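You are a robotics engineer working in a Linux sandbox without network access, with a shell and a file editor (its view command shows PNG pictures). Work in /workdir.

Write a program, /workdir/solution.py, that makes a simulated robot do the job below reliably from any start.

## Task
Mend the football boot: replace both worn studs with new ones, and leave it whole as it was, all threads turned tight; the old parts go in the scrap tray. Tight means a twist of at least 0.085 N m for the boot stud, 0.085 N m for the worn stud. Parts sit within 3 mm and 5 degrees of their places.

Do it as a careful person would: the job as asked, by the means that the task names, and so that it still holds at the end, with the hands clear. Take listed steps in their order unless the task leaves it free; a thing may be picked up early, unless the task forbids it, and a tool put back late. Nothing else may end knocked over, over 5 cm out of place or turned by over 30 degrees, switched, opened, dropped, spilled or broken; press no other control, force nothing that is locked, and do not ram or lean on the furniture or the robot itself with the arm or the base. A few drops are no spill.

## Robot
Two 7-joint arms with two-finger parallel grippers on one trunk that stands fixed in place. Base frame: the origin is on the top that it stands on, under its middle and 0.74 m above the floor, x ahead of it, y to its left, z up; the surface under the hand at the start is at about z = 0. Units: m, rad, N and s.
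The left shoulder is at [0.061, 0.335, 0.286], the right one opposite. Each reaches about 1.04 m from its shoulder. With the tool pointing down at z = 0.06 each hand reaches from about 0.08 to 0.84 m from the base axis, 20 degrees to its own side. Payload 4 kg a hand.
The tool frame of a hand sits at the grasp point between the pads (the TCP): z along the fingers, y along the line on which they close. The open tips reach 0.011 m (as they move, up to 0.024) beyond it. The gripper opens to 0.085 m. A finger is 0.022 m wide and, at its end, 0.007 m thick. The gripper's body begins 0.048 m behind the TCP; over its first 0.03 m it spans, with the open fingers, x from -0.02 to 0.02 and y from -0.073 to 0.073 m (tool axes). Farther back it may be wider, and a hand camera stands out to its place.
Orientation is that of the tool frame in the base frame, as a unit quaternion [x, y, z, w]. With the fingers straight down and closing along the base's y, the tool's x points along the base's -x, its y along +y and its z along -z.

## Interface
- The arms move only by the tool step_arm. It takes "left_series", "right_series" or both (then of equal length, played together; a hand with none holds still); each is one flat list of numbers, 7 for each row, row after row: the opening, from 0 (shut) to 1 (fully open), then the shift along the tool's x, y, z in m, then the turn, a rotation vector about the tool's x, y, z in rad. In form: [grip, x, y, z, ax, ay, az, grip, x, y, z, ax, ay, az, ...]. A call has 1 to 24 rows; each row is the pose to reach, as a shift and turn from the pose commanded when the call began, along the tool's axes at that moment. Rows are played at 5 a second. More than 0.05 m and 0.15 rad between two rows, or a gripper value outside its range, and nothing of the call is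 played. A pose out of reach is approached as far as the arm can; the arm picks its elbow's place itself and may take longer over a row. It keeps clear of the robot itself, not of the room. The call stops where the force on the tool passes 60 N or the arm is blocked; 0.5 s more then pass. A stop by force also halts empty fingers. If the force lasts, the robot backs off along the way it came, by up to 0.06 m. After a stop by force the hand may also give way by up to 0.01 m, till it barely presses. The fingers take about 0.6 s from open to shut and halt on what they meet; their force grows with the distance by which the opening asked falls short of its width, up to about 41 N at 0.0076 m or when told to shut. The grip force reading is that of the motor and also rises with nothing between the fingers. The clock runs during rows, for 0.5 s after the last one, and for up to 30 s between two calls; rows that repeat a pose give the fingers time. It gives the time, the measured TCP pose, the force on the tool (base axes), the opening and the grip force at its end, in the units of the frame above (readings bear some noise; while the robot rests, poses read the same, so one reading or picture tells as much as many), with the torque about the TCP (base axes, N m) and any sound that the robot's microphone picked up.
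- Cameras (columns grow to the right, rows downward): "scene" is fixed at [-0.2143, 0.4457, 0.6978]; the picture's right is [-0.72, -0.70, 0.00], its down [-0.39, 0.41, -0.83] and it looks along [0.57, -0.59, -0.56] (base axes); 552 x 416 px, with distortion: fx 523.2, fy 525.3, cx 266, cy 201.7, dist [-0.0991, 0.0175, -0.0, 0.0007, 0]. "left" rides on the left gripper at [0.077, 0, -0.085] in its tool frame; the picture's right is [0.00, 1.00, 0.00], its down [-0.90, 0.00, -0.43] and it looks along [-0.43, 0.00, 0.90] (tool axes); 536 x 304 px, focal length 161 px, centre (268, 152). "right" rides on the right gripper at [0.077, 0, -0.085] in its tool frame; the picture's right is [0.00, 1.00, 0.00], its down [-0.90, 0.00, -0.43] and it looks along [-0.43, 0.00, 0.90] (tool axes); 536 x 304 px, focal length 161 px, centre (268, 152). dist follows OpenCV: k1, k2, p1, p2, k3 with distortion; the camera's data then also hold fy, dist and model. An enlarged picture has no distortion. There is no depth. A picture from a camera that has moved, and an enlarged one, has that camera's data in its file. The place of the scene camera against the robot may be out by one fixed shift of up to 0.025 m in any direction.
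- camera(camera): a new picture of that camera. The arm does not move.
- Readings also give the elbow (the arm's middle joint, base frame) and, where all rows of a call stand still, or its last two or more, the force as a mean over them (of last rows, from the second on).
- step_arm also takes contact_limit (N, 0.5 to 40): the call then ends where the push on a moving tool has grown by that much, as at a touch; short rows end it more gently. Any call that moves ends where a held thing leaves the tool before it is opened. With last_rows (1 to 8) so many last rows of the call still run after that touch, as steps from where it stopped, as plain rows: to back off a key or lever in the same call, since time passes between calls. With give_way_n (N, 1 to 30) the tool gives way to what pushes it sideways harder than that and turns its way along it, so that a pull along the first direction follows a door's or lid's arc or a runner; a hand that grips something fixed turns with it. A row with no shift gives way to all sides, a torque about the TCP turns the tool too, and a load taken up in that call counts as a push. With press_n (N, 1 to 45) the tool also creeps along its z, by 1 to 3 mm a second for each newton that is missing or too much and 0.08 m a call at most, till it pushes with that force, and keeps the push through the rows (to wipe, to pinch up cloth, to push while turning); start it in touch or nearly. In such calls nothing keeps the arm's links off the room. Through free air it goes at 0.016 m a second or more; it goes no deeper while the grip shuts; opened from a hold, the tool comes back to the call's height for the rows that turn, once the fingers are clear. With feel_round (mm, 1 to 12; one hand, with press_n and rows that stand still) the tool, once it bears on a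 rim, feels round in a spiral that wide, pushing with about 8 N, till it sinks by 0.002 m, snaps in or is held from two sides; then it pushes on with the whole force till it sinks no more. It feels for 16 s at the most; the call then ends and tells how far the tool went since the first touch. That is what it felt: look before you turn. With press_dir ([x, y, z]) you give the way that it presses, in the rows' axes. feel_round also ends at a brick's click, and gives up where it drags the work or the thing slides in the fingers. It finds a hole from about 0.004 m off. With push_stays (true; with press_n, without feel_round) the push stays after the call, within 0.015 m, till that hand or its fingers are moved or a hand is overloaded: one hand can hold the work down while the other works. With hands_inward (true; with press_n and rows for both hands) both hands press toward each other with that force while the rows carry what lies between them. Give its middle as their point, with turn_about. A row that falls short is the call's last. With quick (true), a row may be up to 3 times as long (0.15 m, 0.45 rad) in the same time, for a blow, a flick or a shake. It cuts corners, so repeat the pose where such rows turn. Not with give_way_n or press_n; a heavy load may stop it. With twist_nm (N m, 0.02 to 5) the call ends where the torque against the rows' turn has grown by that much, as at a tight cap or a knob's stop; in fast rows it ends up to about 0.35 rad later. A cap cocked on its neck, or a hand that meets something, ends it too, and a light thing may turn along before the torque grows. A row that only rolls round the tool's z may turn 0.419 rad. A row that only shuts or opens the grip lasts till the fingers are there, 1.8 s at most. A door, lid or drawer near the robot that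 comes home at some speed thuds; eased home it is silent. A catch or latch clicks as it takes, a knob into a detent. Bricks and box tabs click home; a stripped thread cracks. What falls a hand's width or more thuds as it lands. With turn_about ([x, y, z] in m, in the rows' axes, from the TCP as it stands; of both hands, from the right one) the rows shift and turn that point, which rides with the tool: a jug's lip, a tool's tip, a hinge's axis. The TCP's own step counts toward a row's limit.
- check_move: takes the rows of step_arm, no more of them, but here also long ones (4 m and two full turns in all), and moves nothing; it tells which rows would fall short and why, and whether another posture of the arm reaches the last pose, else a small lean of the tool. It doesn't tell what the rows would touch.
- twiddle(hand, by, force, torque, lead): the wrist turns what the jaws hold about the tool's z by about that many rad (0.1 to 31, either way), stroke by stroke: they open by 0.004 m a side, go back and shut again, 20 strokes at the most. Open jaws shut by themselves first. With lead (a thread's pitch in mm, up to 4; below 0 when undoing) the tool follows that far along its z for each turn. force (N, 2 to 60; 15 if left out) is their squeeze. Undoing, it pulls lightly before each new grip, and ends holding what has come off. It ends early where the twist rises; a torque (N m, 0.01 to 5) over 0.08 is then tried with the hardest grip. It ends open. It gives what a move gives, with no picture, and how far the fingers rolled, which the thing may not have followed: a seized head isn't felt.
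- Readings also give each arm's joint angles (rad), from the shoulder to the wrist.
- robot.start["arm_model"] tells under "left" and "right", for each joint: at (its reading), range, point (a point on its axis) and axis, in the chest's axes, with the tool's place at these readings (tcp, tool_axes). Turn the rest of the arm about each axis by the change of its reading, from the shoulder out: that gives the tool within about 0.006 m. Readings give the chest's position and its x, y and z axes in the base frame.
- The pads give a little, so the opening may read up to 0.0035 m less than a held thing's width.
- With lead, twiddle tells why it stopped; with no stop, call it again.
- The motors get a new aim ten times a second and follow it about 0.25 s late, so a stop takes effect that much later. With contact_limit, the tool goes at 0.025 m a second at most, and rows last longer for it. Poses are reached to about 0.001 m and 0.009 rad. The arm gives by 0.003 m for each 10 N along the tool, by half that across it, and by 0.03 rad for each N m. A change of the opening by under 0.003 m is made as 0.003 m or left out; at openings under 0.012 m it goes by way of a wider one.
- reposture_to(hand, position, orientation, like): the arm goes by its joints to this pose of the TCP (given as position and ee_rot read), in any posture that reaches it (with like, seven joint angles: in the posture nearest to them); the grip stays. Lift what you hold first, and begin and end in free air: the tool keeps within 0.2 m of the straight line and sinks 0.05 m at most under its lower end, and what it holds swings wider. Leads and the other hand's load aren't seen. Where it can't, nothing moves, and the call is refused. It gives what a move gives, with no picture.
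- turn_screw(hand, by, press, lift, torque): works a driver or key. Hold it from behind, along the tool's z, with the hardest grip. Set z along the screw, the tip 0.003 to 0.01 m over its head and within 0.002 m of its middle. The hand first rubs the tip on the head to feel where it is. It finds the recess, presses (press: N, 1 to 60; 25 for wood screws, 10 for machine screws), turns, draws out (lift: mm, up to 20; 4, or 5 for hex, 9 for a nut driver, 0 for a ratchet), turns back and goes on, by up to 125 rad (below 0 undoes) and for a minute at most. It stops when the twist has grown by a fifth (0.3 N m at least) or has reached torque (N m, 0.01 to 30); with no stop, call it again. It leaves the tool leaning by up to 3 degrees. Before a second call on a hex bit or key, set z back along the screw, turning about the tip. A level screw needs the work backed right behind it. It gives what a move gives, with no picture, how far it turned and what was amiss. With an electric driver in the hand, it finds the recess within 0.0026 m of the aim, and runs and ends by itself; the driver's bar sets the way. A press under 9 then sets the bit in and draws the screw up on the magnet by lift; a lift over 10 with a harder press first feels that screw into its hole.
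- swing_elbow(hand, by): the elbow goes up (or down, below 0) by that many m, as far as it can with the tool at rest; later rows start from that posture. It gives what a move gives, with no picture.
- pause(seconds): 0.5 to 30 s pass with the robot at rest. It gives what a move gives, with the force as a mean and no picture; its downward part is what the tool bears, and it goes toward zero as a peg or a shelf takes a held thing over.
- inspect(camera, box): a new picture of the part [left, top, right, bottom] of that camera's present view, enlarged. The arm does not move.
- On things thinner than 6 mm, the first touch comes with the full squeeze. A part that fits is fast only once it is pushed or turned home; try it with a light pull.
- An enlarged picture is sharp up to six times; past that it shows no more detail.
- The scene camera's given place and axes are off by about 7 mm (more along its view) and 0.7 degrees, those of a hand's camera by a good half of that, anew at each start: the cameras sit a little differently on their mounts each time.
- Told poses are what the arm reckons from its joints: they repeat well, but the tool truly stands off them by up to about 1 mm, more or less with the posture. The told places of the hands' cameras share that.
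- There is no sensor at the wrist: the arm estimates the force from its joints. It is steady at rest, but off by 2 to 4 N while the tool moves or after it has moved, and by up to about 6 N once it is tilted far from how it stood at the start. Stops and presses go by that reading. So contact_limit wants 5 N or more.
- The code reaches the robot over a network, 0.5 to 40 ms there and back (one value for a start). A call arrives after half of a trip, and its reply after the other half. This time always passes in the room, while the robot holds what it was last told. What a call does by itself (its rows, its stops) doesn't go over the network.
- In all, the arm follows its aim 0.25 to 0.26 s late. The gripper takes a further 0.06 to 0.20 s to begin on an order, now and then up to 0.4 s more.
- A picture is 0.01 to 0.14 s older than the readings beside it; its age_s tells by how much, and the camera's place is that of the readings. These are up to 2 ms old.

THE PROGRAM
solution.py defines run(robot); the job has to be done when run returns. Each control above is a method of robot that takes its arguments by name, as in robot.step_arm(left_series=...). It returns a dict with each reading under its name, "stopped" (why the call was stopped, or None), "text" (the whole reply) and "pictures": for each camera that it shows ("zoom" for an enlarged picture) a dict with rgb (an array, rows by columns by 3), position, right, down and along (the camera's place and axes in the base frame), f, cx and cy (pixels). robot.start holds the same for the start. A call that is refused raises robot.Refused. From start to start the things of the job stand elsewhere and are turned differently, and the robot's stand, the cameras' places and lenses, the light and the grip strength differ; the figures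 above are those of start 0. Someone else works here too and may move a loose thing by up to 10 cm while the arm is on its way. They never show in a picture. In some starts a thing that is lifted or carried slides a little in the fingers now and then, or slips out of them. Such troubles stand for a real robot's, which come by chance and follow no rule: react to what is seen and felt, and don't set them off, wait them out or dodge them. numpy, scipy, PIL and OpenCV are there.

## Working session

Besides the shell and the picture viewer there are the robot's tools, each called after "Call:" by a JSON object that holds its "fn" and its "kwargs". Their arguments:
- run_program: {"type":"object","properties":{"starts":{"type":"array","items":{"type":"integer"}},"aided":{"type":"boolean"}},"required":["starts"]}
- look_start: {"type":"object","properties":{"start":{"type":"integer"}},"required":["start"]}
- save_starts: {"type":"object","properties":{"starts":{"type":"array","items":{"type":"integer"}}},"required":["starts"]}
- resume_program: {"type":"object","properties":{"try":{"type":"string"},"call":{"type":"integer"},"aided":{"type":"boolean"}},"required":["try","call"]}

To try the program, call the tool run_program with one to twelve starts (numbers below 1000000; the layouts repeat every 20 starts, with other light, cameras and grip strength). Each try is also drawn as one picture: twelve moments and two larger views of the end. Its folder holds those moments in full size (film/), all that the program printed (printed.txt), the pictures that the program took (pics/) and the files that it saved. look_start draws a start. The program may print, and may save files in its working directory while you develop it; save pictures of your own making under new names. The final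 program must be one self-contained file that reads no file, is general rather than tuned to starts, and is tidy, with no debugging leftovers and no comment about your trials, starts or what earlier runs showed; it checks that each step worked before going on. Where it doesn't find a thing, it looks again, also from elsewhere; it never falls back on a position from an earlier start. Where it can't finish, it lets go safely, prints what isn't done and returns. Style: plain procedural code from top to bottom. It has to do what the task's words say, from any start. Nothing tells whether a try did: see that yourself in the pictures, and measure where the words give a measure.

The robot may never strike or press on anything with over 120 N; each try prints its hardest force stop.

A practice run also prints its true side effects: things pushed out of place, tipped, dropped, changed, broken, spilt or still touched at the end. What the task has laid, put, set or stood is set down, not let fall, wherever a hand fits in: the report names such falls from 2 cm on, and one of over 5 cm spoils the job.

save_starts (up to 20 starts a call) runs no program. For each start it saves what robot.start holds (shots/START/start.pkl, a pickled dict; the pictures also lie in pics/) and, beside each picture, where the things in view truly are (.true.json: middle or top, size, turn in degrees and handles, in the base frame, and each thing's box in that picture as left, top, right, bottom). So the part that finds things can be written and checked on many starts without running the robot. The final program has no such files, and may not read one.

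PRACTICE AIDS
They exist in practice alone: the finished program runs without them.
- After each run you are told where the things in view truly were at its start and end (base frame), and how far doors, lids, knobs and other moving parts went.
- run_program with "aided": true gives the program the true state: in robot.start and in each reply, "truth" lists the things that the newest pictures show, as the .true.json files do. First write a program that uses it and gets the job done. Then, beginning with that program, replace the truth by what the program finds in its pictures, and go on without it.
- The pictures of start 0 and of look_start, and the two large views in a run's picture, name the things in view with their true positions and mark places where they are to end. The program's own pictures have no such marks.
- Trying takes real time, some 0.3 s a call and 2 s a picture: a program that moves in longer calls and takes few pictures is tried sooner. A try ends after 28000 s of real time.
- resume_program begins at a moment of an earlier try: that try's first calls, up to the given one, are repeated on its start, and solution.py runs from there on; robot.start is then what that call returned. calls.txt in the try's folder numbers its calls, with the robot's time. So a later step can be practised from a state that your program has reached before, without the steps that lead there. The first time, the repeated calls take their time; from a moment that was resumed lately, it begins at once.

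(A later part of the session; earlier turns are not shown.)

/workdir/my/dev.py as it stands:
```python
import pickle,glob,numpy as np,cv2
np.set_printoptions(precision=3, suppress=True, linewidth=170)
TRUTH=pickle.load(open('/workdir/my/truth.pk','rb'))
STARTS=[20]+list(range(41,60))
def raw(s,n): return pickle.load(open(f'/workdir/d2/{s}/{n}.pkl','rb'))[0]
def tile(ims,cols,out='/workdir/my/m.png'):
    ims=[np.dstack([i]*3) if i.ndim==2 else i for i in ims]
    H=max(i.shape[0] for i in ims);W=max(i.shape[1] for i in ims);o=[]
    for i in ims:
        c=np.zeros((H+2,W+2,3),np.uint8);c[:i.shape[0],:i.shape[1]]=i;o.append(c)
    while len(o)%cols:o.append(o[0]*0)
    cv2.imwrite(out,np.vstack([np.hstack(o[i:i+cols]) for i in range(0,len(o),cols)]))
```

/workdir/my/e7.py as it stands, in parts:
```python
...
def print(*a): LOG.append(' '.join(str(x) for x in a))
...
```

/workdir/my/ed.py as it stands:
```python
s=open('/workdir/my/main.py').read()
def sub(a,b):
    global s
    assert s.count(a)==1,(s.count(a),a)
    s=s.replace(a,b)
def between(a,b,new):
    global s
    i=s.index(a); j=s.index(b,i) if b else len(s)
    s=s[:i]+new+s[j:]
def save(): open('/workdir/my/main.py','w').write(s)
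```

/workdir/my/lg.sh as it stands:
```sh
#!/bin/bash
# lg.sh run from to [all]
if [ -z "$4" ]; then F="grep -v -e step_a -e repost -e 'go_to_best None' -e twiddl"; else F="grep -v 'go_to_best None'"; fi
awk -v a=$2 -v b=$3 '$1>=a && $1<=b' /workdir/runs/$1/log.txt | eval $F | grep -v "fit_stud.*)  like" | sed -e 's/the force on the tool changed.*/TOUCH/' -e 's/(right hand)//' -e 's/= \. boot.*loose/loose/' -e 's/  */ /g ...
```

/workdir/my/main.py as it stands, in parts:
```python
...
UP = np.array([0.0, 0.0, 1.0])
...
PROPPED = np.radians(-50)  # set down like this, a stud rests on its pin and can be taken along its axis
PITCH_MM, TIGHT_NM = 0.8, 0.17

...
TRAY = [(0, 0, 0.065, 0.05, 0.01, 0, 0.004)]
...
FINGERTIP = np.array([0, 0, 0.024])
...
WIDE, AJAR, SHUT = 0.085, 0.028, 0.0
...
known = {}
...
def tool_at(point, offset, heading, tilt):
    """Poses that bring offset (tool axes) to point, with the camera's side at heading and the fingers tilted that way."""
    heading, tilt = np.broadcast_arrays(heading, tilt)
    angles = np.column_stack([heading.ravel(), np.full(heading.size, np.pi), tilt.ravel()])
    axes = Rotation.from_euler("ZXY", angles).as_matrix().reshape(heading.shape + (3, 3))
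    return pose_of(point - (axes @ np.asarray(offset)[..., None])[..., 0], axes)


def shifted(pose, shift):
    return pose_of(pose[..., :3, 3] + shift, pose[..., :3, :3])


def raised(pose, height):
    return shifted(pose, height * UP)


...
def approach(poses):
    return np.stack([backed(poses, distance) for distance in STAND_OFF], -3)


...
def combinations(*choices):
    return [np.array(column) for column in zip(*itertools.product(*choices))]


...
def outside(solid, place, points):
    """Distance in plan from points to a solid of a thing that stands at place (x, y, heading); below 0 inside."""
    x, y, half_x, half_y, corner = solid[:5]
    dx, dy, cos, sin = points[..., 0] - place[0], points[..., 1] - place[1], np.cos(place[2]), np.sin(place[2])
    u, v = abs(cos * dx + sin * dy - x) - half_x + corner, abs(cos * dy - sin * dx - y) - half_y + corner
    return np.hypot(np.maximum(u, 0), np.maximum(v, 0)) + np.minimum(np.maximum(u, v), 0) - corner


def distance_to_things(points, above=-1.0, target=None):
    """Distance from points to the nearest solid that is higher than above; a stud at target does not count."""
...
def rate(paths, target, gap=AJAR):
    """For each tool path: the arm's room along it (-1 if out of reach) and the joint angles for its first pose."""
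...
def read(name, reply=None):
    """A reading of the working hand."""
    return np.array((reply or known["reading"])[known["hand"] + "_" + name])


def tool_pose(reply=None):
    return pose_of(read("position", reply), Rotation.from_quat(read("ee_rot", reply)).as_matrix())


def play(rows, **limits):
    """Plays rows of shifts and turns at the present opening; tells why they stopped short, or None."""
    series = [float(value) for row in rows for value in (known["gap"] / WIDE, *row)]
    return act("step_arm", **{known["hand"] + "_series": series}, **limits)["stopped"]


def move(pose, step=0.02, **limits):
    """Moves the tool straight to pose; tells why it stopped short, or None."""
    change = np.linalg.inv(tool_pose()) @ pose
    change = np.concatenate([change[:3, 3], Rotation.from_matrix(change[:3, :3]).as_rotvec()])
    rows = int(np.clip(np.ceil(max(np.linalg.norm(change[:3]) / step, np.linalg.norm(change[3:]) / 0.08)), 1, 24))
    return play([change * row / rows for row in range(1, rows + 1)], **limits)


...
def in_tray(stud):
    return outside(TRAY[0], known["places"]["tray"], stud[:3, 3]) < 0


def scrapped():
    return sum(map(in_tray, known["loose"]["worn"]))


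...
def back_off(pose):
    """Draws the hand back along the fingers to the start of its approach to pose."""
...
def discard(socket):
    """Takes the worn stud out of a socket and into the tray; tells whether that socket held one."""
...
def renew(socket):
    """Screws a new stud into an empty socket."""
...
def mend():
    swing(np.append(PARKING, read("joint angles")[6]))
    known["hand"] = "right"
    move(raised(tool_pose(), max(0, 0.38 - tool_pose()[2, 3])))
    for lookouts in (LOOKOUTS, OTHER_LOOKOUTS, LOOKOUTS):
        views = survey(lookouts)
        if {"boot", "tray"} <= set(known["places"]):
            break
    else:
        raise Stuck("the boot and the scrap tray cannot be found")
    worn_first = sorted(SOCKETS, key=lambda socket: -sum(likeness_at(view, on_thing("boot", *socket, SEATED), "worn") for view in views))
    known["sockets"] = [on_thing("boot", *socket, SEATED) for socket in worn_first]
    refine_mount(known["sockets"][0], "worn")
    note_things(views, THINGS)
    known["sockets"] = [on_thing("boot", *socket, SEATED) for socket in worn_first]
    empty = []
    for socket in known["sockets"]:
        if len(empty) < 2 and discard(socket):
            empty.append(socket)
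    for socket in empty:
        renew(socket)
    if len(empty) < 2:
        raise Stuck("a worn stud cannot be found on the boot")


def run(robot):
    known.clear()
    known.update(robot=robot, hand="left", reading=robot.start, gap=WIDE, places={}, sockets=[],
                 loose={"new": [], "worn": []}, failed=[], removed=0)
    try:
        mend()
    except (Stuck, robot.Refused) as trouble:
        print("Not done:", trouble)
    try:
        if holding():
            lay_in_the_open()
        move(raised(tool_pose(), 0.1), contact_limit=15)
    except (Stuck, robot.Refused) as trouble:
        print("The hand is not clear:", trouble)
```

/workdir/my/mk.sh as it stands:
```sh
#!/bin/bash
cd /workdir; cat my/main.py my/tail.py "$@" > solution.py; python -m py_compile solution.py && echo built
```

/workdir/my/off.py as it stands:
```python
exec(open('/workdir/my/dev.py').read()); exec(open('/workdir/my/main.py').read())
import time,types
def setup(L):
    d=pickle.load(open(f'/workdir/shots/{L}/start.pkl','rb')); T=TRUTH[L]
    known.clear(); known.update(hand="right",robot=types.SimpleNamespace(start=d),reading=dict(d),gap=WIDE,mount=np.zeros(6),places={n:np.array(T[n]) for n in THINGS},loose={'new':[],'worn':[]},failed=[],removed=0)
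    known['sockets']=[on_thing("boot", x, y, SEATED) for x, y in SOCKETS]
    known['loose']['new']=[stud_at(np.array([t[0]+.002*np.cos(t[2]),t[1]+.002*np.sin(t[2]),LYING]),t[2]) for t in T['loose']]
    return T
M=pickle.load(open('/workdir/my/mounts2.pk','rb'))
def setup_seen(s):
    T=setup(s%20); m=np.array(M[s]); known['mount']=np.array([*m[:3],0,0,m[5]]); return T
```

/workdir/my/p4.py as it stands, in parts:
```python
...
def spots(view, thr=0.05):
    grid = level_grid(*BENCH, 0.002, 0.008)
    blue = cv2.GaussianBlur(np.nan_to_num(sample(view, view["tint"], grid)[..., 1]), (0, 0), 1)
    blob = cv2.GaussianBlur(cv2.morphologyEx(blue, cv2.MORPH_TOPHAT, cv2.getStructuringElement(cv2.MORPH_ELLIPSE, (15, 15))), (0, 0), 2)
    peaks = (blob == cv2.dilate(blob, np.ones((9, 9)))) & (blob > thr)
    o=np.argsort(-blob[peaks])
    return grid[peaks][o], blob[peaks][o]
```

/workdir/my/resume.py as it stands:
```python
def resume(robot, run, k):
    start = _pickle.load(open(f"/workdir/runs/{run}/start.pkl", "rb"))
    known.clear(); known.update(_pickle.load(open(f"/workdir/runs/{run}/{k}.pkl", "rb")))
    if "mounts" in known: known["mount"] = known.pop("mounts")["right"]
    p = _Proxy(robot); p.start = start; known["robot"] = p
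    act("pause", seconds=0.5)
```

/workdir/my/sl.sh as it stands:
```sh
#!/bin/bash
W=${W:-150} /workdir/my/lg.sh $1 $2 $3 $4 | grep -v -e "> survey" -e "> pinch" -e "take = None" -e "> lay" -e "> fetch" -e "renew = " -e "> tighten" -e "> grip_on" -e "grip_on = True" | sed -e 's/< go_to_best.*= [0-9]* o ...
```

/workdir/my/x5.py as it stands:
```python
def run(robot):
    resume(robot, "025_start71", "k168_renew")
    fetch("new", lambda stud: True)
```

```bash
cd /workdir && python - <<'E'
exec(open('my/ed.py').read())
between('def drag(stud):','def back_off','''def openness(spots):
    """The room that the hand has at each of these spots, in the better tenth of its attitudes."""
    spot, heading, tilt = combinations(spots, np.radians(np.arange(0, 360, 20)), np.radians([-35, -20, -8, 8, 20, 35]))
    space = np.clip(rate(tool_at(spot, FINGERTIP, heading, tilt)[:, None], spots[0])[0], 0, 0.02)
    return np.sort(space.reshape(len(spots), -1))[:, -11:].mean(1)


def drag(stud):
    """Rakes a stud that is hard to take towards the open with the shut fingertips; tells whether there was room for that."""
    set_gap(SHUT)
    middle, length, bearings = stud[:3, 3], 0.045, np.radians(np.arange(0, 360, 15))
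    ways = np.column_stack([np.cos(bearings), np.sin(bearings), 0 * bearings])
    gains = openness(middle + length * ways) - openness([middle])
    clear = distance_to_things(middle + np.linspace(0.2, 1.1, 6)[:, None, None] * length * ways, middle[2] - 0.007, middle).min(0) > 0.011
    useful = np.flatnonzero(clear & (gains > 0.002))
    if not len(useful):
        return False
    choice, askew, side, tilt = combinations(useful, np.radians(np.arange(-180, 180, 20)), (1, -1), np.radians([5, 15, 25, 35, 50, 65]))
    way = ways[choice]
    behind = 0.007 + 0.009 * (way @ stud[:3, 2]) ** 2 + np.hypot(0.011 * np.cos(askew) * np.cos(tilt), 0.008 * np.sin(askew))
    tips = middle + np.outer(0.012 + 0.011 * np.sin(tilt), UP) - behind[:, None] * way
    starts = tool_at(tips, FINGERTIP, bearings[choice] + askew + (side > 0) * np.pi, side * tilt)
    paths = np.concatenate([approach(starts), shifted(starts, length * way - 0.008 * UP)[:, None]], 1)
    best = go_to_best(paths, middle, gains[choice] - 0.008 * abs(askew) * (0.3 + tilt) - 0.01 * abs(tilt - 0.4), -0.001, SHUT)
    if best is None:
        return False
    if not move(raised(starts[best], 0.002), 0.005, contact_limit=8):
        move(raised(starts[best], -0.012), 0.001, contact_limit=6)
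        down, along = np.array([-UP, length * way[best]]) @ starts[best, :3, :3]
        play([(*along * max(0, row - 3) / 20, 0, 0, 0) for row in range(24)], press_n=5, press_dir=down.tolist())
    back_off(raised(tool_pose(), 0.005))
    return True


''')
save()
E
cat > my/t28.py <<'E'
exec(open('my/off.py').read())
import sys
def go_to_best(paths, target, wish=0.0, least_room=0.001, gap=AJAR):
    L=sys._getframe(1).f_locals
    space=rate(paths,target,gap)[0]
    merit = np.where(space>=least_room,np.minimum(space, 0.015) + 3 * np.minimum(space - 0.004, 0) + wish,-9); b=merit.argmax()
    print('   none' if merit[b]<-8 else '   bearing %d gain %.1f room %.1f askew %.0f tilt %.0f'%(L['choice'][b]*15,L['gains'][L['choice'][b]]*1e3,space[b]*1e3,np.degrees(L['askew'][b]),np.degrees(L['tilt'][b])),end='')
def set_gap(g): pass
for L,k in ((11,0),(11,1),(7,1),(3,1),(12,0),(12,1),(4,1),(6,1),(1,1),(16,1),(13,1),(19,0)):
    T=setup(L); stud=known['loose']['new'].pop(k)
    print(L,np.round(stud[:2,3]*1e3),(openness([stud[:3,3]])*1e3).round(1),end=''); drag(stud); print()
E
python my/t28.py
```

```text
11 [ 244. -110.] [0.2]   bearing 120 gain 5.1 room -0.9 askew 40 tilt 25
11 [238.  60.] [0.2]   bearing 150 gain 19.7 room 3.6 askew 0 tilt 35
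7 [ 98. -76.] [0.]   none
3 [ 235. -206.] [0.]   bearing 165 gain 3.7 room 11.0 askew 140 tilt 35
12 [ 314. -169.] [0.]   bearing 0 gain 4.8 room 4.5 askew -20 tilt 35
12 [ 280. -160.] [0.]
4 [ 220. -208.] [0.]   none
6 [196.  54.] [17.4]   bearing 135 gain 2.6 room 19.0 askew 0 tilt 25
1 [227. -26.] [4.]   bearing 135 gain 13.1 room 6.2 askew 20 tilt 25
16 [ 225. -138.] [1.6]   bearing 105 gain 6.7 room 9.5 askew 40 tilt 25
13 [ 248. -122.] [0.9]   none
19 [178.  30.] [1.1]   bearing 120 gain 9.8 room 5.0 askew 20 tilt 25
```

```bash
cd /workdir && my/mk.sh my/resume.py my/x5.py
```

```text
built
```

Call:
{"fn": "resume_program", "kwargs": {"try": "025_start71", "call": 168, "aided": true}}

```text
start 71: the program ran to its end; ended at 984 s after 67 calls; force stops 0; side effects: boot stud is still touched; picture: runs/029_start71/film.png
truly, at the start (base frame, m): boot stud middle [0.245, -0.109, 0.008], turned 132.0 degrees; boot stud middle [0.322, 0.104, 0.13], turned 180.0 degrees; boot stud middle [0.274, -0.028, 0.13], turned 180.0 degrees; boot stud middle [0.238, 0.058, 0.008], turned -1.0 degrees; boot stud middle [0.273, -0.081, 0.13], turned 180.0 degrees; boot stud middle [0.331, -0.081, 0.13], turned 180.0 degrees; worn stud middle [0.283, 0.104, 0.127], turned 180.0 degrees; worn stud middle [0.335, -0.028, 0.127], turned 180.0 degrees; scrap tin top [0.275, 0.245, 0.004], turned -90.0 degrees; stud chart middle [0.588, 0.058, 0.133], turned -93.0 degrees; stud holder middle [0.32, -0.093, 0.011], turned -95.0 degrees; scrap tray middle [0.275, 0.245, 0.014], turned -90.0 degrees
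truly, at the end (base frame, m): boot stud middle [0.481, -0.334, 0.098], turned 52.0 degrees; boot stud middle [0.322, 0.104, 0.13], turned 180.0 degrees; boot stud middle [0.274, -0.028, 0.13], turned 180.0 degrees; boot stud middle [0.283, 0.104, 0.13], turned 171.0 degrees; boot stud middle [0.273, -0.081, 0.13], turned 180.0 degrees; boot stud middle [0.331, -0.081, 0.13], turned 180.0 degrees; worn stud middle [0.263, 0.218, 0.013], turned -150.0 degrees; worn stud middle [0.263, 0.266, 0.013], turned -179.0 degrees; scrap tin top [0.275, 0.245, 0.004], turned -90.0 degrees; stud holder middle [0.321, -0.093, 0.011], turned -95.0 degrees; stud chart middle [0.588, 0.058, 0.133], turned -93.0 degrees
```

```bash
cd /workdir/my; ./sl.sh 029_start71 0 200 | head -50
```

```text
 1 824 - pause 282.2 104.1 198.4 g28.1 F [-0.6, -0.6, 0.0] 
 5 839 F(P(242.2 -112.4 8.0 h-142 l-0),0.489) TRUE boot [0.245, -0.109, 0.008] y132.0 t90
 16 856 < survey loose P(242.2 -112.4 8.0 h-142 l-0) P(261.2 217.2 12.0 h-60 l-90) P(261.6 265.2 12.0 h-30 l-90)
 16 856 > take P(242.2 -112.4 8.0 h-142 l-0) new
 20 868 G room -0 tool P(235.4 -107.5 27.3 h158 l70) q [ 1.4 0.3 -0. 2.3 0.6 0.7 -2.3]
 21 868 F(P(241.1 -112.5 8.0 h-138 l12),0.540) TRUE boot [0.245, -0.109, 0.008] y132.0 t90
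 21 868 < take = P(241.1 -112.5 8.0 h-138 l12) 
 21 868 > take P(241.1 -112.5 8.0 h-138 l12) new
 22 871 G room 0 tool P(234.2 -108.2 27.4 h162 l65) q [ 1.5 0.3 0. 2.4 0.7 0.7 -2.4]
 23 871 F(P(242.3 -112.0 8.0 h-138 l-0),0.721) TRUE boot [0.245, -0.109, 0.008] y132.0 t90
 26 876 F(P(242.2 -112.1 8.0 h-138 l-0),0.670) TRUE boot [0.245, -0.109, 0.008] y132.0 t90
 29 882 < pinch = None held P(-0.8 0.0 20.6 h-90 l-0)
 33 894 G room 21 tool P(260.0 -262.1 27.0 h90 l65) q [ 0.9 0.4 0. 2.2 0.4 0.9 -2.7]
 38 907 < lay_in_the_open = P(260.0 -270.0 8.0 h180 l-0) 
 39 907 F(P(255.2 -270.8 8.0 h148 l-0),0.642) TRUE boot [0.259, -0.271, 0.008] y59.0 t90
 39 907 > take P(255.2 -270.8 8.0 h148 l-0) new
 41 917 G room 23 tool P(262.8 -275.5 26.5 h148 l50) q [-0.2 0.7 -0. 1.9 -0.2 1.2 -0.2]
 42 917 F(P(253.7 -268.9 8.0 h150 l-0),0.665) TRUE boot [0.259, -0.271, 0.008] y59.0 t90
 45 922 F(P(254.7 -269.4 8.0 h148 l-0),0.684) TRUE boot [0.259, -0.271, 0.008] y59.0 t90
 48 928 < pinch = None held P(3.8 0.0 19.6 h0 l40)
 51 940 G room 40 tool P(434.4 -295.3 26.5 h140 l80) q [ 0.3 0.3 0. 2.2 0.3 0.6 -1.2]
 56 954 < lay_in_the_open = P(440.0 -300.0 8.0 h140 l-50) 
 57 954 F(P(439.9 -301.1 8.0 h142 l-54),0.693) TRUE boot [0.442, -0.302, 0.01] y51.0 t35
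 57 954 > take P(439.9 -301.1 8.0 h142 l-54) new
 58 968 G room 15 tool P(446.1 -306.0 27.7 h-38 l60) q [-0.2 0.8 -0. 1.4 -0.2 1.4 2.7]
 59 968 F(P(439.4 -301.2 8.0 h140 l-54),0.636) TRUE boot [0.442, -0.302, 0.01] y51.0 t35
 62 972 F(P(439.0 -301.0 8.0 h142 l-54),0.638) TRUE boot [0.442, -0.302, 0.01] y51.0 t35
 65 979 < pinch = None held P(-2.7 -0.0 19.9 h-180 l84)
 67 984 < fetch = True 
```

```bash
cd /workdir && python - <<'E'
exec(open('my/ed.py').read())
sub('''        if len(empty) < 2 and discard(socket):
            empty.append(socket)
    for socket in empty:
        renew(socket)
    if len(empty) < 2:''','''        if len(empty) < WORN_STUDS and discard(socket):
            empty.append(socket)
    for socket in empty:
        renew(socket)
        known["fitted"] += 1
    if len(empty) < WORN_STUDS:''')
sub('''PITCH_MM, TIGHT_NM = 0.8, 0.17''','''PITCH_MM, TIGHT_NM, WORN_STUDS = 0.8, 0.17, 2''')
sub('failed=[], removed=0)','failed=[], removed=0, fitted=0)')
sub('''        print("Not done:", trouble)
''','''        print(f"Not done, as {trouble}: {WORN_STUDS - scrapped()} worn stud(s) not seen in the tray, {WORN_STUDS - known['fitted']} new not fitted.")
''')
sub('''    return outside(TRAY[0], known["places"]["tray"], stud[:3, 3]) < 0''','''    return outside(TRAY[0], known["places"]["tray"], stud[:3, 3]) < 0''')
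save()
E
my/mk.sh
```

```text
built
```

Call:
{"fn": "run_program", "kwargs": {"starts": [64,76,72,73,61,79,60,68], "aided": true}}

```text
start 64: the program ran to its end; ended at 1177 s after 251 calls; force stops 0; side effects: none; picture: runs/030_start64/film.png
truly, at the start (base frame, m): boot stud middle [0.165, -0.133, 0.008], turned 100.0 degrees; boot stud middle [0.321, 0.004, 0.13], turned 180.0 degrees; boot stud middle [0.274, -0.128, 0.13], turned 180.0 degrees; boot stud middle [0.221, -0.207, 0.008], turned 136.0 degrees; boot stud middle [0.273, -0.181, 0.13], turned 180.0 degrees; boot stud middle [0.331, -0.181, 0.13], turned 180.0 degrees; worn stud middle [0.283, 0.004, 0.127], turned 180.0 degrees; worn stud middle [0.335, -0.128, 0.127], turned 180.0 degrees; scrap tin top [0.275, 0.145, 0.004], turned -90.0 degrees; stud holder middle [0.285, -0.315, 0.011], turned -90.0 degrees; stud chart middle [0.625, -0.177, 0.133], turned -86.0 degrees; scrap tray middle [0.275, 0.145, 0.014], turned -90.0 degrees
truly, at the end (base frame, m): boot stud middle [0.283, 0.004, 0.13], turned 104.0 degrees; boot stud middle [0.321, 0.004, 0.13], turned 180.0 degrees; boot stud middle [0.274, -0.128, 0.13], turned 180.0 degrees; boot stud middle [0.335, -0.128, 0.13], turned 101.0 degrees; boot stud middle [0.273, -0.181, 0.13], turned 180.0 degrees; boot stud middle [0.331, -0.181, 0.13], turned 180.0 degrees; worn stud middle [0.264, 0.119, 0.013], turned 0.0 degrees; worn stud middle [0.264, 0.167, 0.013], turned 179.0 degrees; scrap tin top [0.275, 0.145, 0.004], turned -90.0 degrees; stud holder middle [0.285, -0.315, 0.011], turned -90.0 degrees; stud chart middle [0.625, -0.177, 0.133], turned -86.0 degrees; scrap tray middle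 [0.275, 0.145, 0.014], turned -90.0 degrees

start 76: the program ran to its end; ended at 1147 s after 250 calls; force stops 0; side effects: none; picture: runs/030_start76/film.png
truly, at the start (base frame, m): boot stud middle [0.193, -0.227, 0.008], turned 95.0 degrees; boot stud middle [0.322, 0.054, 0.13], turned 180.0 degrees; boot stud middle [0.274, -0.078, 0.13], turned 180.0 degrees; boot stud middle [0.227, -0.138, 0.008], turned 95.0 degrees; boot stud middle [0.273, -0.131, 0.13], turned 180.0 degrees; boot stud middle [0.331, -0.131, 0.13], turned 180.0 degrees; worn stud middle [0.283, 0.054, 0.127], turned 180.0 degrees; worn stud middle [0.335, -0.078, 0.127], turned 180.0 degrees; scrap tin top [0.365, 0.142, 0.004], turned 175.0 degrees; stud chart middle [0.603, -0.166, 0.133], turned -77.0 degrees; scrap tray middle [0.365, 0.142, 0.014], turned 175.0 degrees; stud holder middle [0.222, -0.294, 0.011], turned -120.0 degrees
truly, at the end (base frame, m): boot stud middle [0.283, 0.054, 0.13], turned 120.0 degrees; boot stud middle [0.322, 0.054, 0.13], turned 180.0 degrees; boot stud middle [0.274, -0.078, 0.13], turned 180.0 degrees; boot stud middle [0.335, -0.078, 0.13], turned 89.0 degrees; boot stud middle [0.273, -0.131, 0.13], turned 180.0 degrees; boot stud middle [0.331, -0.131, 0.13], turned 180.0 degrees; worn stud middle [0.388, 0.127, 0.013], turned 180.0 degrees; worn stud middle [0.342, 0.156, 0.013], turned 103.0 degrees; scrap tin top [0.365, 0.142, 0.004], turned 175.0 degrees; scrap tray middle [0.365, 0.142, 0.014], turned 175.0 degrees; stud chart middle [0.603, -0.166, 0.133], turned -77.0 degrees

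start 72: the program ran to its end; ended at 1347 s after 330 calls; force stops 0; side effects: none; picture: runs/030_start72/film.png
truly, at the start (base frame, m): boot stud middle [0.315, -0.167, 0.008], turned 144.0 degrees; boot stud middle [0.322, 0.104, 0.13], turned 180.0 degrees; boot stud middle [0.274, -0.028, 0.13], turned 180.0 degrees; boot stud middle [0.278, -0.159, 0.008], turned -127.0 degrees; boot stud middle [0.273, -0.081, 0.13], turned 180.0 degrees; boot stud middle [0.331, -0.081, 0.13], turned 180.0 degrees; worn stud middle [0.283, 0.104, 0.127], turned 180.0 degrees; worn stud middle [0.335, -0.028, 0.127], turned 180.0 degrees; scrap tin top [0.275, 0.245, 0.004], turned -90.0 degrees; scrap tray middle [0.275, 0.245, 0.014], turned -90.0 degrees; stud chart middle [0.627, -0.082, 0.133], turned -103.0 degrees; stud holder middle [0.285, -0.215, 0.011], turned -90.0 degrees
truly, at the end (base frame, m): boot stud middle [0.335, -0.028, 0.13], turned -157.0 degrees; boot stud middle [0.322, 0.104, 0.13], turned 180.0 degrees; boot stud middle [0.274, -0.028, 0.13], turned 180.0 degrees; boot stud middle [0.283, 0.104, 0.13], turned 79.0 degrees; boot stud middle [0.273, -0.081, 0.13], turned 180.0 degrees; boot stud middle [0.331, -0.081, 0.13], turned 180.0 degrees; worn stud middle [0.262, 0.267, 0.013], turned -180.0 degrees; worn stud middle [0.264, 0.219, 0.013], turned -180.0 degrees; scrap tin top [0.275, 0.245, 0.004], turned -90.0 degrees; scrap tray middle [0.275, 0.245, 0.014], turned -90.0 degrees; stud holder middle [0.285, -0.215, 0.011], turned -90.0 degrees; stud chart middle [0.627, -0.082, 0.133], turned -103.0 degrees

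start 73: the program ran to its end; ended at 2051 s after 788 calls; force stops 0; side effects: none; picture: runs/030_start73/film.png
truly, at the start (base frame, m): boot stud middle [0.387, -0.178, 0.008], turned -13.0 degrees; boot stud middle [0.321, 0.104, 0.13], turned 180.0 degrees; boot stud middle [0.274, -0.028, 0.13], turned 180.0 degrees; boot stud middle [0.25, -0.122, 0.008], turned 81.0 degrees; boot stud middle [0.273, -0.081, 0.13], turned 180.0 degrees; boot stud middle [0.331, -0.081, 0.13], turned 180.0 degrees; worn stud middle [0.283, 0.104, 0.127], turned 180.0 degrees; worn stud middle [0.335, -0.028, 0.127], turned 180.0 degrees; scrap tin top [0.318, 0.198, 0.004], turned 1.0 degrees; scrap tray middle [0.318, 0.198, 0.014], turned 1.0 degrees; stud chart middle [0.581, -0.102, 0.133], turned -100.0 degrees; stud holder middle [0.285, -0.215, 0.011], turned -90.0 degrees
truly, at the end (base frame, m): boot stud middle [0.335, -0.028, 0.13], turned 174.0 degrees; boot stud middle [0.321, 0.104, 0.13], turned 180.0 degrees; boot stud middle [0.274, -0.028, 0.13], turned 180.0 degrees; boot stud middle [0.25, -0.122, 0.008], turned 81.0 degrees; boot stud middle [0.273, -0.081, 0.13], turned 180.0 degrees; boot stud middle [0.331, -0.081, 0.13], turned 180.0 degrees; worn stud middle [0.294, 0.209, 0.013], turned -151.0 degrees; worn stud middle [0.341, 0.21, 0.013], turned 90.0 degrees; scrap tin top [0.318, 0.198, 0.004], turned 1.0 degrees; stud chart middle [0.581, -0.102, 0.133], turned -100.0 degrees; scrap tray middle [0.318, 0.198, 0.014], turned 1.0 degrees; stud holder middle [0.285, -0.215, 0.011], turned -90.0 degrees
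Not done, as no loose new stud can be found and taken: 0 worn stud(s) not seen in the tray, 1 new not fitted.

start 61: the program ran to its end; ended at 1121 s after 234 calls; force stops 0; side effects: none; picture: runs/030_start61/film.png
truly, at the start (base frame, m): boot stud middle [0.317, -0.114, 0.008], turned 171.0 degrees; boot stud middle [0.321, 0.154, 0.13], turned 180.0 degrees; boot stud middle [0.274, 0.022, 0.13], turned 180.0 degrees; boot stud middle [0.225, -0.026, 0.008], turned -78.0 degrees; boot stud middle [0.273, -0.031, 0.13], turned 180.0 degrees; boot stud middle [0.331, -0.031, 0.13], turned 180.0 degrees; worn stud middle [0.283, 0.154, 0.127], turned 180.0 degrees; worn stud middle [0.335, 0.022, 0.127], turned 180.0 degrees; scrap tin top [0.275, 0.295, 0.004], turned -90.0 degrees; stud chart middle [0.605, -0.062, 0.133], turned -94.0 degrees; stud holder middle [0.285, -0.165, 0.011], turned -90.0 degrees; scrap tray middle [0.275, 0.295, 0.014], turned -90.0 degrees
truly, at the end (base frame, m): boot stud middle [0.335, 0.022, 0.13], turned -131.0 degrees; boot stud middle [0.321, 0.154, 0.13], turned 180.0 degrees; boot stud middle [0.274, 0.022, 0.13], turned 180.0 degrees; boot stud middle [0.283, 0.154, 0.13], turned 91.0 degrees; boot stud middle [0.273, -0.031, 0.13], turned 180.0 degrees; boot stud middle [0.331, -0.031, 0.13], turned 180.0 degrees; worn stud middle [0.263, 0.269, 0.013], turned 180.0 degrees; worn stud middle [0.261, 0.317, 0.013], turned -119.0 degrees; scrap tin top [0.275, 0.295, 0.004], turned -90.0 degrees; stud holder middle [0.285, -0.165, 0.011], turned -90.0 degrees; stud chart middle [0.605, -0.062, 0.133], turned -94.0 degrees; scrap tray middle [0.275, 0.295, 0.014], turned -90.0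 degrees

start 79: the program ran to its end; ended at 1253 s after 285 calls; force stops 0; side effects: none; picture: runs/030_start79/film.png
truly, at the start (base frame, m): boot stud middle [0.18, 0.029, 0.008], turned 69.0 degrees; boot stud middle [0.271, 0.054, 0.13], turned 180.0 degrees; boot stud middle [0.224, -0.078, 0.13], turned 180.0 degrees; boot stud middle [0.109, -0.247, 0.008], turned -85.0 degrees; boot stud middle [0.223, -0.131, 0.13], turned 180.0 degrees; boot stud middle [0.281, -0.131, 0.13], turned 180.0 degrees; worn stud middle [0.233, 0.054, 0.127], turned 180.0 degrees; worn stud middle [0.285, -0.078, 0.127], turned 180.0 degrees; scrap tin top [0.242, 0.149, 0.004], turned 176.0 degrees; stud chart middle [0.574, -0.079, 0.133], turned -81.0 degrees; scrap tray middle [0.242, 0.149, 0.014], turned 176.0 degrees; stud holder middle [0.235, -0.265, 0.011], turned -90.0 degrees
truly, at the end (base frame, m): boot stud middle [0.233, 0.054, 0.13], turned 152.0 degrees; boot stud middle [0.271, 0.054, 0.13], turned 180.0 degrees; boot stud middle [0.224, -0.078, 0.13], turned 180.0 degrees; boot stud middle [0.285, -0.078, 0.13], turned 161.0 degrees; boot stud middle [0.223, -0.131, 0.13], turned 180.0 degrees; boot stud middle [0.281, -0.131, 0.13], turned 180.0 degrees; worn stud middle [0.265, 0.145, 0.013], turned -150.0 degrees; worn stud middle [0.217, 0.138, 0.013], turned 91.0 degrees; scrap tin top [0.242, 0.149, 0.004], turned 176.0 degrees; scrap tray middle [0.242, 0.149, 0.014], turned 176.0 degrees; stud chart middle [0.574, -0.079, 0.133], turned -81.0 degrees; stud holder middle [0.235, -0.265, 0.011], turned -90.0 degrees

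start 60: the program ran to its end; ended at 1118 s after 228 calls; force stops 0; side effects: none; picture: runs/030_start60/film.png
truly, at the start (base frame, m): boot stud middle [0.409, -0.151, 0.008], turned 122.0 degrees; boot stud middle [0.322, 0.104, 0.13], turned 180.0 degrees; boot stud middle [0.274, -0.028, 0.13], turned 180.0 degrees; boot stud middle [0.33, -0.142, 0.008], turned -92.0 degrees; boot stud middle [0.273, -0.081, 0.13], turned 180.0 degrees; boot stud middle [0.331, -0.081, 0.13], turned 180.0 degrees; worn stud middle [0.283, 0.104, 0.127], turned 180.0 degrees; worn stud middle [0.335, -0.028, 0.127], turned 180.0 degrees; scrap tin top [0.303, 0.198, 0.004], turned -6.0 degrees; stud chart middle [0.554, -0.131, 0.133], turned -88.0 degrees; stud holder middle [0.285, -0.215, 0.011], turned -90.0 degrees; scrap tray middle [0.303, 0.198, 0.014], turned -6.0 degrees
truly, at the end (base frame, m): boot stud middle [0.283, 0.104, 0.13], turned 137.0 degrees; boot stud middle [0.322, 0.104, 0.13], turned 180.0 degrees; boot stud middle [0.274, -0.028, 0.13], turned 180.0 degrees; boot stud middle [0.335, -0.028, 0.13], turned 134.0 degrees; boot stud middle [0.273, -0.081, 0.13], turned 180.0 degrees; boot stud middle [0.331, -0.081, 0.13], turned 180.0 degrees; worn stud middle [0.28, 0.213, 0.013], turned -180.0 degrees; worn stud middle [0.325, 0.194, 0.013], turned -90.0 degrees; scrap tin top [0.303, 0.198, 0.004], turned -6.0 degrees; stud chart middle [0.554, -0.131, 0.133], turned -88.0 degrees; stud holder middle [0.285, -0.215, 0.011], turned -90.0 degrees; scrap tray middle [0.303, 0.198, 0.014], turned -6.0 degrees

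start 68: the program ran to its end; ended at 1115 s after 229 calls; force stops 0; side effects: none; picture: runs/030_start68/film.png
truly, at the start (base frame, m): boot stud middle [0.122, 0.023, 0.008], turned -80.0 degrees; boot stud middle [0.271, 0.104, 0.13], turned 180.0 degrees; boot stud middle [0.224, -0.028, 0.13], turned 180.0 degrees; boot stud middle [0.253, -0.272, 0.008], turned -107.0 degrees; boot stud middle [0.223, -0.081, 0.13], turned 180.0 degrees; boot stud middle [0.281, -0.081, 0.13], turned 180.0 degrees; worn stud middle [0.233, 0.104, 0.127], turned 180.0 degrees; worn stud middle [0.285, -0.028, 0.127], turned 180.0 degrees; scrap tin top [0.225, 0.245, 0.004], turned -90.0 degrees; stud chart middle [0.492, 0.022, 0.133], turned -111.0 degrees; stud holder middle [0.235, -0.215, 0.011], turned -90.0 degrees; scrap tray middle [0.225, 0.245, 0.014], turned -90.0 degrees
truly, at the end (base frame, m): boot stud middle [0.285, -0.028, 0.13], turned 130.0 degrees; boot stud middle [0.271, 0.104, 0.13], turned 180.0 degrees; boot stud middle [0.224, -0.028, 0.13], turned 180.0 degrees; boot stud middle [0.233, 0.104, 0.13], turned 141.0 degrees; boot stud middle [0.223, -0.081, 0.13], turned 180.0 degrees; boot stud middle [0.281, -0.081, 0.13], turned 180.0 degrees; worn stud middle [0.212, 0.27, 0.013], turned -150.0 degrees; worn stud middle [0.213, 0.222, 0.013], turned 180.0 degrees; scrap tin top [0.225, 0.245, 0.004], turned -90.0 degrees; scrap tray middle [0.225, 0.245, 0.014], turned -90.0 degrees; stud chart middle [0.492, 0.022, 0.133], turned -111.0 degrees; stud holder middle [0.235, -0.215, 0.011], turned -90.0 degrees
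```

```bash
cd /workdir; wc -l my/main.py; ls runs | tail -20; tail -60 runs/030_start73/log.txt | cut -c1-220
```

```text
934 my/main.py
022_start31
022_start32
023_start31
024_start31
025_start62
025_start63
025_start67
025_start71
026_start67
027_start67
028_start71
029_start71
030_start60
030_start61
030_start64
030_start68
030_start72
030_start73
030_start76
030_start79
749 1952     - step_a 447.1 31.8 178.0 g28.0 F [-1.3, 0.6, -1.3]   
750 1956     - step_a 498.7 21.0 134.0 g28.0 F [-2.1, 1.3, -0.3]   
750 1956     > pinch P(522.4 17.4 113.9 h170 l40) P(534.9 17.2 97.0 h110 l12)
751 1959      - step_a 519.6 17.3 118.2 g28.0 F [-2.5, 2.2, 0.0]   
752 1960      - step_a 522.9 18.4 113.3 g28.0 F [-2.6, 1.6, 1.1]   
753 1962      - step_a 522.8 18.4 113.3 g0.0 F [-2.2, 1.8, 1.0]   
754 1963      - step_a 522.8 18.4 113.2 g28.0 F [-2.3, 1.6, 1.1]   
754 1963     < pinch = None 
755 1964     - step_a 519.1 17.7 119.5 g28.0 F [-1.4, 0.9, -1.3]   
756 1969     - step_a 447.1 30.4 178.6 g28.0 F [-1.1, -0.6, -2.8]   
756 1969    < take = P(534.9 17.2 97.0 h110 l12) 
756 1969    > drag P(534.9 17.2 97.0 h110 l12)
757 1970     - step_a 447.1 30.4 178.5 g0.0 F [-1.0, -0.5, -2.9]   
757 1970    < drag = False 
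757 1970    > take P(534.9 17.2 97.0 h110 l12) new
758 1972     - step_a 447.1 30.4 178.5 g28.0 F [-1.0, -0.5, -2.7]   
759 1975      - repost 446.4 31.3 339.4 g28.0 F [-0.6, 0.5, -1.6]   
760 1984      - repost 446.9 30.7 178.4 g28.0 F [-1.6, 1.5, 0.7]   
760 1984     < go_to_best [0.5349 0.0172 0.0970] . = 577 of 3456 room -4 tool P(522.4 17.4 113.9 h-10 l40) q [ 1.2  0.6 -0.   1.9  1.2  0.9  0.8]
761 1984     - step_a 446.8 30.6 178.5 g28.0 F [-2.5, 0.6, -1.2]   
762 1988     - step_a 500.1 21.7 132.6 g28.0 F [-2.5, 0.8, -1.1]   
762 1988     > pinch P(522.4 17.4 113.9 h-10 l40) P(534.9 17.2 97.0 h110 l12)
763 1990      - step_a 519.6 17.4 118.3 g28.0 F [-2.9, -0.3, 1.9]   
764 1992      - step_a 522.3 17.1 113.4 g28.0 F [-2.5, 0.9, -0.4]   
765 1994      - step_a 522.2 17.3 113.1 g0.0 F [-1.8, 1.1, -0.7]   
766 1995      - step_a 522.1 17.3 113.1 g28.0 F [-2.2, 1.1, -0.5]   
766 1995     < pinch = None 
767 1996     - step_a 519.4 17.6 119.4 g28.0 F [-2.3, 1.1, -1.4]   
768 2000     - step_a 446.9 31.1 179.1 g28.0 F [-0.6, 1.8, -1.6]   
768 2000    < take = P(534.9 17.2 97.0 h110 l12) 
768 2000    > take P(534.9 17.2 97.0 h110 l12) new
769 2002      - repost 447.0 30.9 178.8 g28.0 F [-0.5, 1.8, -1.5]   
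769 2002     < go_to_best [0.5349 0.0172 0.0970] . = 577 of 3456 room -4 tool P(522.4 17.4 113.9 h-10 l40) q [ 1.2  0.6 -0.   1.9  1.2  0.9  0.8]
770 2003     - step_a 446.8 31.1 177.2 g28.0 F [-2.0, 1.8, -1.3]   
771 2006     - step_a 499.5 20.7 133.2 g28.0 F [-2.4, 1.1, -1.0]   
771 2006     > pinch P(522.4 17.4 113.9 h-10 l40) P(534.9 17.2 97.0 h110 l12)
772 2008      - step_a 519.8 17.7 118.7 g28.0 F [-3.0, 2.2, 0.7]   
773 2010      - step_a 522.6 17.3 113.7 g28.0 F [-2.2, 1.3, 0.0]   
774 2012      - step_a 522.6 17.4 113.6 g0.0 F [-2.1, 1.4, -0.1]   
775 2013      - step_a 522.6 17.4 113.6 g28.0 F [-1.9, 1.4, -0.1]   
775 2013     < pinch = None 
776 2014     - step_a 518.7 18.3 119.0 g28.0 F [-0.7, 1.4, -1.3]   
777 2018     - step_a 446.8 30.6 177.7 g28.0 F [-0.7, 1.9, -0.4]   
777 2018    < take = P(534.9 17.2 97.0 h110 l12) 
777 2018    > take P(534.9 17.2 97.0 h110 l12) new
778 2028      - repost 446.6 30.9 258.6 g28.0 F [-0.2, -0.1, -1.0]   
779 2030      - repost 446.8 31.0 178.0 g28.0 F [-2.5, 0.8, 0.1]   
779 2030     < go_to_best [0.5349 0.0172 0.0970] . = 2399 of 3456 room -4 tool P(522.4 17.4 113.9 h170 l40) q [ 1.2  0.6  0.   1.9  1.2  0.9 -2.3]
780 2031     - step_a 446.7 30.9 178.4 g28.0 F [-1.8, 0.8, 0.4]   
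781 2034     - step_a 499.8 20.9 132.7 g28.0 F [-3.1, 1.3, 0.2]   
781 2034     > pinch P(522.4 17.4 113.9 h170 l40) P(534.9 17.2 97.0 h110 l12)
782 2036      - step_a 519.5 18.0 118.2 g28.0 F [-4.1, 0.2, -0.3]   
783 2038      - step_a 523.2 17.6 113.9 g28.0 F [-2.0, 2.1, -1.3]   
784 2040      - step_a 522.4 18.1 113.7 g0.0 F [-2.5, 1.3, -1.7]   
785 2041      - step_a 522.4 18.1 113.6 g28.0 F [-2.4, 1.5, -1.7]   
785 2041     < pinch = None 
786 2042     - step_a 519.4 17.6 120.0 g28.0 F [-1.3, 0.9, -2.2]   
787 2046     - step_a 446.9 30.7 178.0 g28.0 F [-1.1, 1.3, -0.6]   
787 2046    < take = P(534.9 17.2 97.0 h110 l12) 
788 2051  - step_a 446.9 29.6 277.7 g28.0 F [-1.3, 0.6, -1.7]   
```

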